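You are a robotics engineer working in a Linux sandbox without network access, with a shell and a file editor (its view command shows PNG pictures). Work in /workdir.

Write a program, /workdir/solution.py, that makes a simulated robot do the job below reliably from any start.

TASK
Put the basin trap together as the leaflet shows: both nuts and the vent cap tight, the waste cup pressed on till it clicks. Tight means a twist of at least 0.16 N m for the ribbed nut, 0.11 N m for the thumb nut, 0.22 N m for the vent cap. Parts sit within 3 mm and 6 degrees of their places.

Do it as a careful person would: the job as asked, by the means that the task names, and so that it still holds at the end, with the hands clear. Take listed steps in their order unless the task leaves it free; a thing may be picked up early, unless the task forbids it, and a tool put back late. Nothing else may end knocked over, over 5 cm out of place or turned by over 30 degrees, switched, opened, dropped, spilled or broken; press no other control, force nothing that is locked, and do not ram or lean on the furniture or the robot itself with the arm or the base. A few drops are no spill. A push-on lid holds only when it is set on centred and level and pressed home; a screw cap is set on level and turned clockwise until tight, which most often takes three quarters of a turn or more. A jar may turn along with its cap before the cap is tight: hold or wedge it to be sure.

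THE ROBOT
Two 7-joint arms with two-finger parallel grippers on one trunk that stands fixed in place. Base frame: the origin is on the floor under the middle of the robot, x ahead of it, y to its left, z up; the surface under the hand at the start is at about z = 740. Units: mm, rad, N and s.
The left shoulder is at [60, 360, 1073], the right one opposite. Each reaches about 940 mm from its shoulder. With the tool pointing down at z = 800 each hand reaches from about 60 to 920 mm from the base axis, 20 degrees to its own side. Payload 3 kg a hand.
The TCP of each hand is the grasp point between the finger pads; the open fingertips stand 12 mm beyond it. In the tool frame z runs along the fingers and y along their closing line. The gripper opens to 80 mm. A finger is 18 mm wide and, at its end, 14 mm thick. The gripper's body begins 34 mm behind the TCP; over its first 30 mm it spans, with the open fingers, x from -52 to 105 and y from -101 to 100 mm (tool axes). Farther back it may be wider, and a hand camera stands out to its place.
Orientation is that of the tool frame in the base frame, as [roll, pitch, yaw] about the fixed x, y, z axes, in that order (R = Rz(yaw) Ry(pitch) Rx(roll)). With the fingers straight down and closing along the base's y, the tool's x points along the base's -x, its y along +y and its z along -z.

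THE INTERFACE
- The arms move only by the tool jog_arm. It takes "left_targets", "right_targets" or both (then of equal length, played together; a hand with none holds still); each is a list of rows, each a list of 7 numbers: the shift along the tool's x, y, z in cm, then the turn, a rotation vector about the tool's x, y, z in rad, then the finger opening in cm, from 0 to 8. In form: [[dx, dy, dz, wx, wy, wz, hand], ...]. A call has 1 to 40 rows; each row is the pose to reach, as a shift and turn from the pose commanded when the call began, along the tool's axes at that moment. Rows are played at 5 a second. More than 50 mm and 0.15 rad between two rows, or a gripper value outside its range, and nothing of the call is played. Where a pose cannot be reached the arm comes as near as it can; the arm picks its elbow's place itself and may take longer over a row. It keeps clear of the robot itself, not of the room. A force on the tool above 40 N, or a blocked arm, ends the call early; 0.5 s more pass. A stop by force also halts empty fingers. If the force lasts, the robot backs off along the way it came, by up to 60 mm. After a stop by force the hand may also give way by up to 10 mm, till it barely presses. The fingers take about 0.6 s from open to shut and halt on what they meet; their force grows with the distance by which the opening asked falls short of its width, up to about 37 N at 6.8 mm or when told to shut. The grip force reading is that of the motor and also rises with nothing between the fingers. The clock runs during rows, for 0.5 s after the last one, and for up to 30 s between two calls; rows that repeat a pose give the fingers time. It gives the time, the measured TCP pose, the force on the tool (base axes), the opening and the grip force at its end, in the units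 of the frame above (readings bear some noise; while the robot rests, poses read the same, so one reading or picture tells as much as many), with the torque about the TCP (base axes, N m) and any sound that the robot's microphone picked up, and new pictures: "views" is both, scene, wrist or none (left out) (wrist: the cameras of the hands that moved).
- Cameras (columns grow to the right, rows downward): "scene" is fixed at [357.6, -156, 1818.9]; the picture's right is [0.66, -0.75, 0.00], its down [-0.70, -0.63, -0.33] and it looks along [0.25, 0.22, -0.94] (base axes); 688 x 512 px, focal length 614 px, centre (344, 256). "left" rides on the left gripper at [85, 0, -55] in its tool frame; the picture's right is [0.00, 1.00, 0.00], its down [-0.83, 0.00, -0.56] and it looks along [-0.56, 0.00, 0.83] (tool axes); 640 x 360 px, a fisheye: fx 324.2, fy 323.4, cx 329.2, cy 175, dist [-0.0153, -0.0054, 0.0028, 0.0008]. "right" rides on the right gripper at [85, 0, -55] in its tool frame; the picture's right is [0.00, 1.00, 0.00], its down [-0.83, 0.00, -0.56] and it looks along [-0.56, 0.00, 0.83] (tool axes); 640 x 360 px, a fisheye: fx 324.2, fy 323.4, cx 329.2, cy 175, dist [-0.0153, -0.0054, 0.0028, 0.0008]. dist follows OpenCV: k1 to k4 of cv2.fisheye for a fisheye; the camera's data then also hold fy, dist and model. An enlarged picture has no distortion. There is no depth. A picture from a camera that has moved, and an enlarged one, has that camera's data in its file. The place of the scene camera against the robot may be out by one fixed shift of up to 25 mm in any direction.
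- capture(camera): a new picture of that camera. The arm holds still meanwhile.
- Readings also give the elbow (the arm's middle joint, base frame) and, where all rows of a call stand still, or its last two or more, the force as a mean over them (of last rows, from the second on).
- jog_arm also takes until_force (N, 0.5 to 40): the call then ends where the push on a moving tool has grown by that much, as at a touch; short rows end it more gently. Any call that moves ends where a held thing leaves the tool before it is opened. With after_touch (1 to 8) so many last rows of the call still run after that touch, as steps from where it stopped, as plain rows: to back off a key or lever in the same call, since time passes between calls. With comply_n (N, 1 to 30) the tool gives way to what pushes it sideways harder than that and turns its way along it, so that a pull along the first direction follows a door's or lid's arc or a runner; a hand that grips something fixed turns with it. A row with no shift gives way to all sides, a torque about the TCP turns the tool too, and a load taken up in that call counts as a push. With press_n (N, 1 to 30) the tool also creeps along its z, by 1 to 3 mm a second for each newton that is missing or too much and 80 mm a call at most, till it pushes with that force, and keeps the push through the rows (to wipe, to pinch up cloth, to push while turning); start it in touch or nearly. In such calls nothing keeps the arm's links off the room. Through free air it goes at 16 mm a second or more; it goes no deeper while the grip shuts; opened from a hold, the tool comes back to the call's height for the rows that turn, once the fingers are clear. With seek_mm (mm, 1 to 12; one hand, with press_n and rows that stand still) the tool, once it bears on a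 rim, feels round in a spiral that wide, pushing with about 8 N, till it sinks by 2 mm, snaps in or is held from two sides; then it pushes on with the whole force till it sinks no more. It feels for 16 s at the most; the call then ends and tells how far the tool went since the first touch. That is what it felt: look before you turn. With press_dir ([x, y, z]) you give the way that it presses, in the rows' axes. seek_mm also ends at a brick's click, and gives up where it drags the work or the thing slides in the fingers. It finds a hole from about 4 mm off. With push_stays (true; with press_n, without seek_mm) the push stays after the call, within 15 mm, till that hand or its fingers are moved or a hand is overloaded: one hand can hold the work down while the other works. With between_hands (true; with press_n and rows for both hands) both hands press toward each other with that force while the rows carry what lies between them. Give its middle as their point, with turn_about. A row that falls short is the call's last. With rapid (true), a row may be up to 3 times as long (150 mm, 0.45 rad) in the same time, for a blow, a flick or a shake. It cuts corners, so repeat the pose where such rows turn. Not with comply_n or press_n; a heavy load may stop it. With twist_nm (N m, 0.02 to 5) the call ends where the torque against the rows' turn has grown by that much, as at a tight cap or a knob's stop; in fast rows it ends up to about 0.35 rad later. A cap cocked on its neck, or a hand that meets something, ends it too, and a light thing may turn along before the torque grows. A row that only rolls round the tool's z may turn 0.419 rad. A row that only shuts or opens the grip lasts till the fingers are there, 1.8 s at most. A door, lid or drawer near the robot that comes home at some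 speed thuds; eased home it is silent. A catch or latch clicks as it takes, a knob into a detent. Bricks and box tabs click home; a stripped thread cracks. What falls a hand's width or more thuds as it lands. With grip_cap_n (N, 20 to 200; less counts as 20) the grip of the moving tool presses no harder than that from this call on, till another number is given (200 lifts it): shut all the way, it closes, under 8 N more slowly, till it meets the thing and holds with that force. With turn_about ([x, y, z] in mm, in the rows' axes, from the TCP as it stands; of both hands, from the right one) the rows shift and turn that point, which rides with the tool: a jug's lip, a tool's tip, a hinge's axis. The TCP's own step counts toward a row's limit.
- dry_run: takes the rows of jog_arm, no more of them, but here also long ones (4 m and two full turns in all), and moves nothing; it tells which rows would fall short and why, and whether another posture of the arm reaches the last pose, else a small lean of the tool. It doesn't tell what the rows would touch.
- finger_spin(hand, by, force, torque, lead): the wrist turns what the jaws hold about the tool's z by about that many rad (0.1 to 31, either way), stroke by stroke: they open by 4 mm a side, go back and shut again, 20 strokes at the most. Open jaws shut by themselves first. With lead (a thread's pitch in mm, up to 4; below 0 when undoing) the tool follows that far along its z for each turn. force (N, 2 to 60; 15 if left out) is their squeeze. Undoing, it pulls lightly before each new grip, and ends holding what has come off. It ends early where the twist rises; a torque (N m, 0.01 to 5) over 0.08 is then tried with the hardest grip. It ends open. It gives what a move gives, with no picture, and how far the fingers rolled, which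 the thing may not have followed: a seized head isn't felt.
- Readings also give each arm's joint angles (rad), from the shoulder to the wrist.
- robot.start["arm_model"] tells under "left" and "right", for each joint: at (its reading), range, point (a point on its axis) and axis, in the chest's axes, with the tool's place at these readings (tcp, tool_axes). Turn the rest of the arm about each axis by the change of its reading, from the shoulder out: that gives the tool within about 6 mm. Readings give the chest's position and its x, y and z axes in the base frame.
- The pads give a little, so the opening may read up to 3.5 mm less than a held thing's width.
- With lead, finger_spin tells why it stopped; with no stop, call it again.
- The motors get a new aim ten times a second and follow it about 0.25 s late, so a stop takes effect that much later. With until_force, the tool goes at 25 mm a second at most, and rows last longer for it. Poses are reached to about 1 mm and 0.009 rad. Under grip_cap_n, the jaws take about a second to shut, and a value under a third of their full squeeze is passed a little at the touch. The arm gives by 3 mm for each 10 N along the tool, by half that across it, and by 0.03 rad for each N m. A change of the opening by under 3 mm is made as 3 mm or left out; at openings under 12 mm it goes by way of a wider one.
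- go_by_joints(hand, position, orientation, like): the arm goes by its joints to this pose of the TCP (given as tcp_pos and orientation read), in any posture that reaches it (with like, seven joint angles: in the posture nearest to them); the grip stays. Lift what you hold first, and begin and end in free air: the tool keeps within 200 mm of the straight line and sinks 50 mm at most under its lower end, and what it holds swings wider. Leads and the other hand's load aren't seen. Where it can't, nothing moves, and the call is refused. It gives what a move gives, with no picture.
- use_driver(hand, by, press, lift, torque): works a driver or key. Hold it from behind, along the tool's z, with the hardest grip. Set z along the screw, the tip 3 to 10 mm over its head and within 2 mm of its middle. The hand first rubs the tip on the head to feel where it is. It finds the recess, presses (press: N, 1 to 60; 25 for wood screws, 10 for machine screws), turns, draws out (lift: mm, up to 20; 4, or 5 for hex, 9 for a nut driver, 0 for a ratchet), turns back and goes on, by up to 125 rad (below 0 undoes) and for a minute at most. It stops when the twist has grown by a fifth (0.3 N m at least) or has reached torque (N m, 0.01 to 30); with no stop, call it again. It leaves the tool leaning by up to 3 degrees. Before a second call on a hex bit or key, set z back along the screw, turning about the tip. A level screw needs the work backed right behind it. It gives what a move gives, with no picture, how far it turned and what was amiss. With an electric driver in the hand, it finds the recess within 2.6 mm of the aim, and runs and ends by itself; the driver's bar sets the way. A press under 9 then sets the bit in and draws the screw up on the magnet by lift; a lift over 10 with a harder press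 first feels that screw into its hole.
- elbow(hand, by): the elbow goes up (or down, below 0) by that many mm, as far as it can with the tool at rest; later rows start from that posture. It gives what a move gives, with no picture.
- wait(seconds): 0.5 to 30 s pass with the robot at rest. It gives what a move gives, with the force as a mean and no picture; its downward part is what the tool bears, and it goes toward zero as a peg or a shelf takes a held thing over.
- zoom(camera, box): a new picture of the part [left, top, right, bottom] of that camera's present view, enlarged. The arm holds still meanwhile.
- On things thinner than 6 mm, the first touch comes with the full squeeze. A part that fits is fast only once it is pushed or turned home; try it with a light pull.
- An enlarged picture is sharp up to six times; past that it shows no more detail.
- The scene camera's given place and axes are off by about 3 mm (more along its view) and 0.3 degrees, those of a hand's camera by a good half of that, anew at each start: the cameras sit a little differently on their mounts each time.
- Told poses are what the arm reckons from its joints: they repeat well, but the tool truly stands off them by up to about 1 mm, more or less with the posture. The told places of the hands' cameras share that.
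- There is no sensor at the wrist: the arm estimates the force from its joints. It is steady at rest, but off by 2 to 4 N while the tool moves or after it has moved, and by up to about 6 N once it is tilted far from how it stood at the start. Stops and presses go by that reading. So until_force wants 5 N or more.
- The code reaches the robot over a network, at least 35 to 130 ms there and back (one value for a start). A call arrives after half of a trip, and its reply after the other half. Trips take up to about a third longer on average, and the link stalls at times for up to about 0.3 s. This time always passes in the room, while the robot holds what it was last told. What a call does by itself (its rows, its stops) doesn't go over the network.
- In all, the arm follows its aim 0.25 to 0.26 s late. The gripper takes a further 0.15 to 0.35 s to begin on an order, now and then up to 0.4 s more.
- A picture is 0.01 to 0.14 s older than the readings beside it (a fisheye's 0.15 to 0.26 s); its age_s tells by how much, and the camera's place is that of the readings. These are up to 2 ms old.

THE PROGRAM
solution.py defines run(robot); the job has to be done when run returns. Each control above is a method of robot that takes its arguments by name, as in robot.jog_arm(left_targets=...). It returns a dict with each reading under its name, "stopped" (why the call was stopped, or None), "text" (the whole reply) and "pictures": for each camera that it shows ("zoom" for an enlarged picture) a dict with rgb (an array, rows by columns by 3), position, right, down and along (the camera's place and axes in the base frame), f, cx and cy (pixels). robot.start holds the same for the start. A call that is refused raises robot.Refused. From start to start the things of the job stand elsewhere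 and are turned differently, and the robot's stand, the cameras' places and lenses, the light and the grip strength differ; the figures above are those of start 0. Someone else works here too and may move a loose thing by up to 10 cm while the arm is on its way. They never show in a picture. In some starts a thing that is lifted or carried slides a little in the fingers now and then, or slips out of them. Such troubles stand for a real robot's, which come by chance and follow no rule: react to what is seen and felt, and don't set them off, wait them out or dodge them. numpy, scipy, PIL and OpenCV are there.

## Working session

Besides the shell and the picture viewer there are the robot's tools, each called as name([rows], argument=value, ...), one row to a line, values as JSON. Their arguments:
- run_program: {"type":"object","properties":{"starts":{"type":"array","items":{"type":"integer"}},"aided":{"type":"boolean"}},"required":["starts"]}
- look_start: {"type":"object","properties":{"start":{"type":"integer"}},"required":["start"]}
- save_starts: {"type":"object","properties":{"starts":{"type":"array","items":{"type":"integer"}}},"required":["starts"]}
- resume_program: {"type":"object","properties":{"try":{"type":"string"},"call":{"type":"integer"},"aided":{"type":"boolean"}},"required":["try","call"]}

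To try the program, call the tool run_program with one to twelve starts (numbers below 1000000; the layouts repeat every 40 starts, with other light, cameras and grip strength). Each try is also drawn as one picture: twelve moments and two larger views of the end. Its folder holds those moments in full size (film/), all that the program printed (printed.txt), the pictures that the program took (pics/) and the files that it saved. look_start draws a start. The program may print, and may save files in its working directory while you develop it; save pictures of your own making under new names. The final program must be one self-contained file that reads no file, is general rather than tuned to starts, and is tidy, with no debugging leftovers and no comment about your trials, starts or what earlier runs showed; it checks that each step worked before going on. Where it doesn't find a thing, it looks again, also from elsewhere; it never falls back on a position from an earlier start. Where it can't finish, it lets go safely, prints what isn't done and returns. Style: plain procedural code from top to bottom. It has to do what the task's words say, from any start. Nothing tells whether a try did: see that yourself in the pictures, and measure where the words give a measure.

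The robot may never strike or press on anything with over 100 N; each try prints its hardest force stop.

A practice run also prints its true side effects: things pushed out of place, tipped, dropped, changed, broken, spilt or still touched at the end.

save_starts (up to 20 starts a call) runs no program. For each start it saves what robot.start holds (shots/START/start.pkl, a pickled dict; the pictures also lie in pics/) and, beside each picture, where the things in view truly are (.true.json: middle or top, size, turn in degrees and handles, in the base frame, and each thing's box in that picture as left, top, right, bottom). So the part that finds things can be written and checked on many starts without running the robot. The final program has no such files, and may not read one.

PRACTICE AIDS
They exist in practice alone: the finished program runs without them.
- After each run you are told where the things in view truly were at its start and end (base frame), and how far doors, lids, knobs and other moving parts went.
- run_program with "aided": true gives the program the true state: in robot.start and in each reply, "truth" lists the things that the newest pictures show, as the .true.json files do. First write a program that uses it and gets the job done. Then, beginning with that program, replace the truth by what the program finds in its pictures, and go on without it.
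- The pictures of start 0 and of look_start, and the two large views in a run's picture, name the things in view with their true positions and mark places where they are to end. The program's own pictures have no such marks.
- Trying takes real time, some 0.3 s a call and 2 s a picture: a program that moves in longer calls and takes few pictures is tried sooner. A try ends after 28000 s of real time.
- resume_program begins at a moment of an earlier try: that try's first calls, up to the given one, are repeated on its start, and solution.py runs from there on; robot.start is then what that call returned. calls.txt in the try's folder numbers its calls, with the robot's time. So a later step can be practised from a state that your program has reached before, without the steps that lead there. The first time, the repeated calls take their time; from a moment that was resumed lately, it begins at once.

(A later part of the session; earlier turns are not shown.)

```bash
cd /workdir; ls src dev data; wc -l src/*; diff -r src data/src_v11
```

```text
data:
final_v10.py
final_v11.py
final_v8.py
final_v9.py
fixtures.pkl
rfails_a.pkl
rfails_b.pkl
shift1.txt
src_v1
src_v10
src_v11
src_v2
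src_v3
src_v4
src_v5
src_v6
src_v7
src_v8
src_v9
src_v9a
survey_0.pkl
survey_1.pkl
survey_10.pkl
survey_11.pkl
survey_12.pkl
survey_13.pkl
survey_14.pkl
survey_15.pkl
survey_16.pkl
survey_17.pkl
survey_18.pkl
survey_19.pkl
survey_2.pkl
survey_3.pkl
survey_4.pkl
survey_5.pkl
survey_6.pkl
survey_7.pkl
survey_8.pkl
survey_9.pkl

dev:
base0.py
cal.py
calls.py
dbg.py
dd.py
dig.py
ed.py
exp.py
lint.py
log.py
mk.sh
rs.sh
seg.sh
sheet.py
t_222.py
t_725.py
t_bias.py
t_c106.py
t_cap.py
t_case.py
t_col.py
t_drag.py
t_fall.py
t_fit.py
t_grip.py
t_hold.py
t_hold2.py
t_hold3.py
t_inplace.py
t_joints.py
t_l3.py
t_mc.py
t_near.py
t_ortho.py
t_parts.py
t_rf.py
t_ring_see.py
t_rings.py
t_rmc.py
t_shift.py
t_slips.py
t_spin.py
t_stand.py
t_sur.py
t_tight.py
t_trap.py
t_var.py
util.py
x_drop.py
x_edge.py
x_gasket.py
x_lean.py
x_ring.py
x_slip.py
x_slip2.py

src:
10_shapes.py
20_fit.py
30_motion.py
40_survey.py
50_reach.py
60_look.py
65_search.py
70_take.py
80_mount.py
   199 src/10_shapes.py
   151 src/20_fit.py
   187 src/30_motion.py
   235 src/40_survey.py
   255 src/50_reach.py
   131 src/60_look.py
    97 src/65_search.py
   475 src/70_take.py
   301 src/80_mount.py
  2031 total
diff -r src/70_take.py data/src_v11/70_take.py
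327,363d326
< def way_to_drag(name):
<     """A pose with the shut fingertips on top of a part, and the stroke from there that draws it into the open; or None."""
<     (foot, axis), field = PARTS[name], heights(PARTS, [name])
<     middle, points = middle_of(name, foot, axis), foot + SKIN[name].reshape(-1, 3) @ swing(UP, axis).T
<     ways = [leaning(np.pi / 2, towards) for towards in np.radians(range(0, 360, 20))]
<     room_round, reach = room_on_table(field), np.mean(wall_span(name)) if name in RINGS else RADIUS[name] / 2
<     for way in sorted(ways, key=lambda way: 15 * way[0] - min(room_round[cells_of(middle + 70 * way)], 70)):
<         steps = np.arange(0, 71, 10)[:, None] * way
<         caught = (field[cells_of(points + steps[:, None])] > points[:, 2] + 3).mean(1)
<         under = np.linalg.norm((points - middle - reach * way)[:, :2], axis=1) < 9
<         if under.any() and np.diff(caught).max() < 0.02 and room_round[cells_of(middle + steps[-1])] > RADIUS[name]:
<             top, poses = np.r_[(middle + reach * way)[:2], points[under, 2].max()], []
<             for hand in ARMS:
<                 frames = np.array([tool_axes(easy_yaw(hand, top) + yaw, lean)
<                                    for yaw in np.linspace(-2.4, 2.4, 17) for lean in np.arange(-4, 5) / 4])
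<                 ats = top - FINGERTIP * frames[..., 2] + 9 * frames[..., 0] * np.sign(frames[:, 2, :1].round(3))
<                 merits = np.min([ease(hand, ats + step, frames, tool_points(0), field, TABLE) for step in steps[[0, 3, 7]]], 0)
<                 poses += [Pose(hand, *choice) for choice in zip(ats, frames, merits - 5 * (1 + frames[:, 2, 2]))]
<             if easiest(poses):
<                 return easiest(poses), steps[-1]
< 
< 
< def drag(robot, name):
<     """Presses lightly on a part and draws it away from what keeps the jaws off. Tells whether a way to do so was found."""
<     way = way_to_drag(name)
<     if way:
<         (hand, at, axes, _), stroke = way
<         travel(robot, hand, at + 0.3 * stroke + UP * 25, axes, 0)
<         move(robot, hand, at + UP * 6, axes, step=5, rest=2, until_force=8)
<         move(robot, hand, at - UP * 6, axes, step=2, until_force=6)
<         path = [(ARMS[hand]['at'] + stroke * share, axes) for share in np.clip(np.linspace(-0.3, 1, 24), 0, 1)]
<         follow(robot, hand, path, press_n=7, press_dir=(-UP @ axes).tolist())
<         LAST_SEEN[name] = middle_of(name, *PARTS[name]) + (ARMS[hand]['at'] - at) * [1, 1, 0]
<         move(robot, hand, ARMS[hand]['at'] + UP * 20, axes, step=5)
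<     return bool(way)
< 
< 
445c408
<     return drag(robot, name) or push_leaflet(robot, middle)
---
>     return push_leaflet(robot, middle)
```

```bash
cd /workdir; cat src/80_mount.py
```

```text
# ---------------------------------------------------------------- putting together

def home_of(name):
    return PARTS[STEPS[name].neck][0] + UP * STEPS[name].home


def sits(name):
    """Tells whether a part is on its neck as far as the hand brings it. The gasket need only lie round the stud."""
    (foot, axis), step = PARTS[name], STEPS[name]
    off, tilt = foot - PARTS[step.neck][0], tilt_of(axis)
    if name == 'gasket':
        return np.hypot(*off[:2]) < BORE[name]
    low = off[2] + RADIUS[name] * np.sin(tilt) < step.set_on + 3
    return np.hypot(*off[:2]) < 4.5 and (tilt < 0.3 or name in RINGS) and low


def set_on(robot, hand, name):
    """Lowers the part that a hand holds onto its neck, as far as it goes without force, and lets go of it."""
    arm, step, hook = ARMS[hand], STEPS[name], HOOK.get(name, 0)
    rim, guide = PARTS[step.neck][0], PARTS[step.guide][0]
    aim = np.r_[guide[:2], rim[2] + step.clear]
    axes = max(over_neck(hand, name, PARTS, -np.sign(arm['holds']['foot'][1])), key=lambda pose: pose.ease).axes
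    far = unit(axes @ arm['holds']['foot'] * [1, 1, 0]) * (hook > 0)
    wanted = unit(UP + far * hook)
    axes = swing(axes @ arm['holds']['axis'], wanted) @ axes
    travel(robot, hand, aim + UP * 40 - axes @ arm['holds']['foot'], axes)
    for nudge in ((0, 0, 0), (0, 0, 0), (1.2, 0, 0), (-1.2, 0, 0), (0, 1.2, 0), (0, -1.2, 0)):
        check_load(robot, hand)
        if angle_between(load_pose(hand)[1], wanted) > 0.04:
            axes = swing(load_pose(hand)[1], wanted) @ arm['axes']
            if tilt_of(-axes[:, 2]) > 0.35:
                raise Trouble(f'the {TITLE[name]} has tipped in the fingers')
            move(robot, hand, aim + UP * 40 - axes @ arm['holds']['foot'], axes, rest=3)
        fit = measure(robot, hand, step.guide, guide, depth=0.3, above=HEIGHT[step.guide] - 25)
        if fit.share > 0.65:
            aim[:2] = fit.foot[:2]
        at = aim + axes @ (nudge - arm['holds']['foot'])
        move(robot, hand, at + UP * (3 + 20 * hook) + 2 * far, axes, step=10, rest=2)
        if hook:
            move(robot, hand, at + UP * 0.3 + 2 * far, axes, step=2, rest=1)
            move(robot, hand, at + UP * 0.3 - 0.5 * far, axes, rest=1)
        move(robot, hand, at + UP * (step.set_on - step.clear - 2) - 0.5 * far, axes, step=4, until_force=6)
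        if load_pose(hand)[0][2] < rim[2] + step.set_on + 1.8:
            break
        move(robot, hand, at + UP * 40, axes, step=10, rest=3)
    else:
        raise Trouble(f'the {TITLE[name]} does not go on')
    if hook:
        back, tip = swing(wanted, unit(UP + far * hook / 4)), arm['at'] + axes[:, 2] * FINGERTIP + 3 * far
        move(robot, hand, tip + back @ (arm['at'] - tip) - UP * 0.5, back @ axes, rest=1)
    if name in ('nut', 'cap'):
        spin(robot, hand, name, 3, lead=THREADS[name][1])
    let_go(robot, hand, 35)
    PARTS[name] = np.r_[aim[:2], rim[2] + step.set_on], UP


def press_down(robot, hand, name, yaw, opening, face, force):
    """Presses with both fingertips on a part's face, which lies so far over its foot."""
    step = STEPS[name]
    at = np.r_[PARTS[step.guide][0][:2], home_of(name)[2] + face + FINGERTIP]
    over, axes = at + UP * (step.clear - step.home + HEIGHT[name] - face + 8), tool_axes(easy_yaw(hand, at) + yaw)
    travel(robot, hand, over, axes)
    move(robot, hand, over, axes, opening, rest=4)
    move(robot, hand, at - UP * (1 + 0.6 * force), axes, step=3, until_force=force)
    move(robot, hand, over, axes, step=10)


def centre_gasket(robot, hand):
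    """Closes the jaws round the cup's flange from two directions, which brings the gasket to the middle.

    If it hangs far over the flange, it is first taken lightly by its outside and lifted there."""
    foot, axis = PARTS['gasket']
    at = np.r_[PARTS['cup'][0][:2], home_of('gasket')[2] + FINGERTIP - 2]
    off = (middle_of('gasket', foot, axis) - at) * [1, 1, 0]
    yaw = (np.arctan2(off[1], off[0]) - easy_yaw(hand, at) + np.pi / 2) % np.pi - np.pi / 2
    axes, aside = tool_axes(easy_yaw(hand, at) + yaw), at + 4.5 * unit(off)
    travel(robot, hand, aside + off + UP * 45, axes, 80)
    if np.linalg.norm(off) > 7 and not move(robot, hand, aside + off, axes, step=5, rest=2, until_force=6):
        move(robot, hand, opening=2 * RADIUS['gasket'] - 4, rest=6, grip_cap_n=20)
        if not move(robot, hand, aside + UP * 12, axes, step=6, rest=1, until_force=8):
            move(robot, hand, aside + UP * 4, axes, step=2, until_force=6)
        move(robot, hand, opening=80, rest=5)
    for frame in (axes, turn(-UP * np.copysign(np.pi / 2, yaw)) @ axes):
        if not move(robot, hand, at, frame, step=5, rest=1, until_force=8):
            move(robot, hand, at, frame, 2 * RADIUS['gasket'] + 1, rest=7)
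            move(robot, hand, at, frame, 80, rest=4)
    move(robot, hand, ARMS[hand]['at'] + UP * 45, step=10)


def settle_ring(robot, hand, name):
    """Pushes down a ring that has jammed on its neck: from two directions, both slanting to the way it is tilted."""
    foot, axis = PARTS[name]
    first = (np.arctan2(axis[1], axis[0]) + np.pi / 4 - easy_yaw(hand, foot)) % (np.pi / 2)
    if name == 'gasket':
        centre_gasket(robot, hand)
    for yaw in (first - np.pi / 2, first):
        press_down(robot, hand, name, yaw, 2 * BORE[name] + 2, HEIGHT[name], 6)


def nearest_view(name):
    """The pose over a part's place for the hand that is nearer to it, of those that get there."""
    home = home_of(name)
    poses = viewpoints(name, home).values()
    if not poses:
        raise Trouble(f'no hand gets over the place of the {TITLE[name]}')
    return min(poses, key=lambda pose: np.linalg.norm(ARMS[pose.hand]['at'] - home))


def in_place(robot, name):
    """Tells whether a part sits where it belongs, and if so notes it as mounted."""
    home, (hand, at, axes, _) = home_of(name), nearest_view(name)
    travel(robot, hand, at, axes, 80)
    picture = close_up(robot, hand, hull_points(name, home, UP, HEIGHT[name] - 35), 8)
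    fits = [fit_part(picture, name, home, UP, 5, 5, tilt, HEIGHT[name] - 35, stack_under(name, home)) for tilt in (0, 0.15)]
    fit = max(fits, key=lambda fit: fit.support)
    top = home + UP * HEIGHT[name]
    sight = unit(fit.foot + fit.axis * HEIGHT[name] - picture['position'])
    seen = picture['position'] + sight * (top[2] - picture['position'][2]) / sight[2]
    found = fit.share > 0.62 and fit.support > 0 and colour_share(picture, ARMS[hand]['table tint'], name, fit) > 0.3
    good = found and np.linalg.norm(seen - top) < 2.6 and abs(fit.foot[2] - home[2]) < 4 and tilt_of(fit.axis) < 0.07
    if good:
        PARTS[name] = seen - UP * HEIGHT[name], UP
        MOUNTED.append(name)
    return good


def spin(robot, hand, name, by, **lead):
    """Turns a part clockwise by so many rad, or till the twist is well over what counts as tight. Tells whether it is."""
    reply = note(robot.finger_spin(hand=hand, by=by, force=25, torque=THREADS[name][0], **lead))
    ARMS[hand].update(holds=None, opening=max(ARMS[hand]['width'], open_for(name)))
    unwind(robot, hand)
    return 'twist' in (reply['stopped'] or '')


def screw_tight(robot, hand, name):
    """Screws down a part that sits on its thread. The pipe keeps the palm from following the ribbed nut down.

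    A stretched arm feels touches that aren't there, so it has three goes at getting down."""
    arm, foot = ARMS[hand], PARTS[name][0]
    axes = tool_axes(easy_yaw(hand, foot))
    at = grip_place(name, foot, UP, axes) - UP * 8 * (name == 'nut')
    over = np.r_[at[:2], PARTS[STEPS[name].neck][0][2] + max(STEPS[name].clear + 8, STEPS[name].set_on + HEIGHT[name]) + 22]
    travel(robot, hand, over, axes, open_for(name))
    if not all(move(robot, hand, at + UP * 9, axes, step=4, until_force=6) for _ in range(3)):
        move(robot, hand, at, axes, step=1.5, rest=2, until_force=5)
    move(robot, hand, opening=0, rest=4, grip_cap_n=200)
    lead = {} if name == 'nut' else {'lead': THREADS[name][1]}
    tight = abs(arm['width'] - GRIP[name][1]) < 3 and any(spin(robot, hand, name, 20, **lead) for _ in range(9))
    move(robot, hand, opening=max(arm['width'], open_for(name)), rest=3)
    move(robot, hand, over, step=10)
    if not tight:
        raise forget(name)


def side_holds(hand, other):
    """Ways for a hand to come at the waste cup from the side while the other one works over it: path, axes and joints.

    They are sought from postures picked at random, so another call may find more."""
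    cup = PARTS['cup'][0] + UP * 17.5
    frames = np.repeat([tool_axes(yaw, lean) for lean in (1.5, 1.3) for yaw in np.radians(np.arange(-120, 25, 6))], 40, 0)
    low, high = ARMS[hand]['model']['range'].T
    joints = CHANCE.uniform(low + 0.3, high - 0.3, (len(frames), 7))
    over = cup[None] + UP * 55, tool_axes(easy_yaw(other, cup))[None]
    working = arm_points(other, elbow_up(other, *over)[0], np.zeros((0, 3)))[0, ::20] + UP * 30
    field, merit, path = heights(PARTS, neck_and_parts('cup')), 0.7 + frames[:, 2, 2], []
    for back, up in ((2, 0), (70, 0), (70, 90), (70, 180), (70, 250)):
        ats = cup - back * frames[..., 2] + UP * up
        joints, leeway = solve_joints(hand, ats, frames, joints)
        kept = room(arm_points(hand, joints, tool_points(60)), field, TABLE)
        merit = np.minimum(merit, np.minimum(leeway, 0.1 + kept / 20 - (kept < 3)))
        if not path:
            links = chain(hand, joints)[0]
            links = links[:, 3:4] + np.linspace(0, 1, 5)[:, None] * (links[:, 4:5] - links[:, 3:4])
            merit = np.minimum(merit, np.linalg.norm(links[:, :, None] - working, axis=3).min((1, 2)) / 150 - 0.8)
            merit = np.minimum(merit, links[:, 0, 1] * np.sign(ARMS[hand]['shoulder'][1]) / 300 - 0.4)
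        good = merit > 0.1
        frames, joints, merit, path = frames[good], joints[good], merit[good], [each[good] for each in path + [ats]]
        if not good.any():
            return []
    near = np.linalg.norm(joints - ARMS[hand]['joints'], axis=1)
    return [([ats[k] for ats in path], frames[k], joints[k]) for k in np.argsort(0.03 * near - merit)[:6]]


def share_out_hands():
    """The hand that is to turn the thumb nut, the one that is to hold the waste cup, and some ways for it to do so."""
    for hand, holder in (('right', 'left'), ('left', 'right')):
        ways = []
        for _ in range(10 if easiest(over_neck(hand, 'thumb', PARTS)) else 0):
            ways += side_holds(holder, hand)
            if len(ways) > 3:
                break
        if ways:
            return hand, holder, ways
    raise Trouble('the waste cup can not be held')


def hold_cup(robot, hand, ways):
    """Takes the waste cup from the side, so that it can't turn."""
    arm = ARMS[hand]
    for path, axes, joints in ways:
        if go_by_joints(robot, hand, path[-1], axes, joints):
            break
    else:
        raise Trouble(f'the {hand} hand finds no way to the waste cup')
    arm['steadies'] = path, axes
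    stopped = move(robot, hand, path[1], axes, 62, step=20, rest=2)
    stopped = stopped or move(robot, hand, path[0], axes, step=5, rest=2, until_force=8)
    if np.linalg.norm(arm['at'] - path[0]) > 3:
        raise Trouble(f'the {hand} hand does not get at the waste cup ({stopped or "out of reach"})')
    move(robot, hand, path[0], axes, 0, rest=5, grip_cap_n=200)
    if abs(arm['width'] - 40) > 3:
        raise Trouble(f'the {hand} hand has no hold on the waste cup')


def leave_cup(robot, hand):
    arm = ARMS[hand]
    path, axes = arm.pop('steadies')
    move(robot, hand, opening=62, rest=5)
    move(robot, hand, np.r_[path[1][:2], max(arm['at'][2], path[1][2])], axes, step=10)
    move(robot, hand, path[-1], axes, step=20)
    if not go_home(robot, hand):
        raise Trouble(f'the {hand} hand finds no way back')


def screw_thumb_nut(robot):
    """The cup and its pipe turn freely, so one hand holds the cup while the other turns the nut."""
    hand, holder, ways = share_out_hands()
    for each in ARMS:
        park(robot, each)
    try:
        hold_cup(robot, holder, ways)
        screw_tight(robot, hand, 'thumb')
    finally:
        park(robot, hand)
        if 'steadies' in ARMS[holder]:
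            leave_cup(robot, holder)


def finish(robot, name):
    """Screws or presses home a part that sits on its neck, if it needs that. Tells whether it is then in its place."""
    hand = nearest_view(name).hand
    if name == 'thumb':
        screw_thumb_nut(robot)
    elif name in THREADS:
        screw_tight(robot, hand, name)
    elif name == 'cup':
        for force in (30, 36, 40):
            if not CLICKS:
                press_down(robot, hand, name, 0, 43.5, 39.2, force)
    return (name != 'cup' or CLICKS) and in_place(robot, name)


def mount(robot, name):
    """Does one step of the leaflet, or what is left of it."""
    if name in LAST_SEEN:
        search(robot, name)
    if sits(name):
        if name in RINGS:
            settle_ring(robot, nearest_view(name).hand, name)
        if finish(robot, name):
            return
        LAST_SEEN[name] = PARTS[name][0]
    grip = get_at(robot, name, {})
    take(robot, name, grip)
    CLICKS.clear()
    set_on(robot, grip.hand, name)
    if not finish(robot, name):
        raise forget(name)


def make_handy(robot, name):
    """Moves a part that could not be taken from straight above once those before it are mounted."""
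    get_at(robot, name, {other: (home_of(other), UP) for other in steps_before(name)})


def persist(robot, tries, job, *args):
    """Does a job with empty hands, trying again after a trouble. Tells whether it got done."""
    for _ in range(tries):
        try:
            clear_away(robot)
            job(robot, *args)
            return True
        except (Trouble, robot.Refused) as trouble:
            print(f'Trouble: {trouble}.')
    return False


def run(robot):
    read_start(robot)
    if (persist(robot, 3, survey) and all(persist(robot, 3, calibrate, hand) for hand in ARMS)
            and persist(robot, 3, measure_necks)):
        for name in STEPS:
            if name not in LAST_SEEN:
                persist(robot, 3, make_handy, name)
        for name in STEPS:
            if not persist(robot, 8, mount, name):
                break
    for hand in ARMS:
        persist(robot, 2, park, hand)
    left = [TITLE[name] for name in STEPS if name not in MOUNTED]
    print('Not mounted: ' + ', '.join(left) if left else 'The trap is put together.')
```

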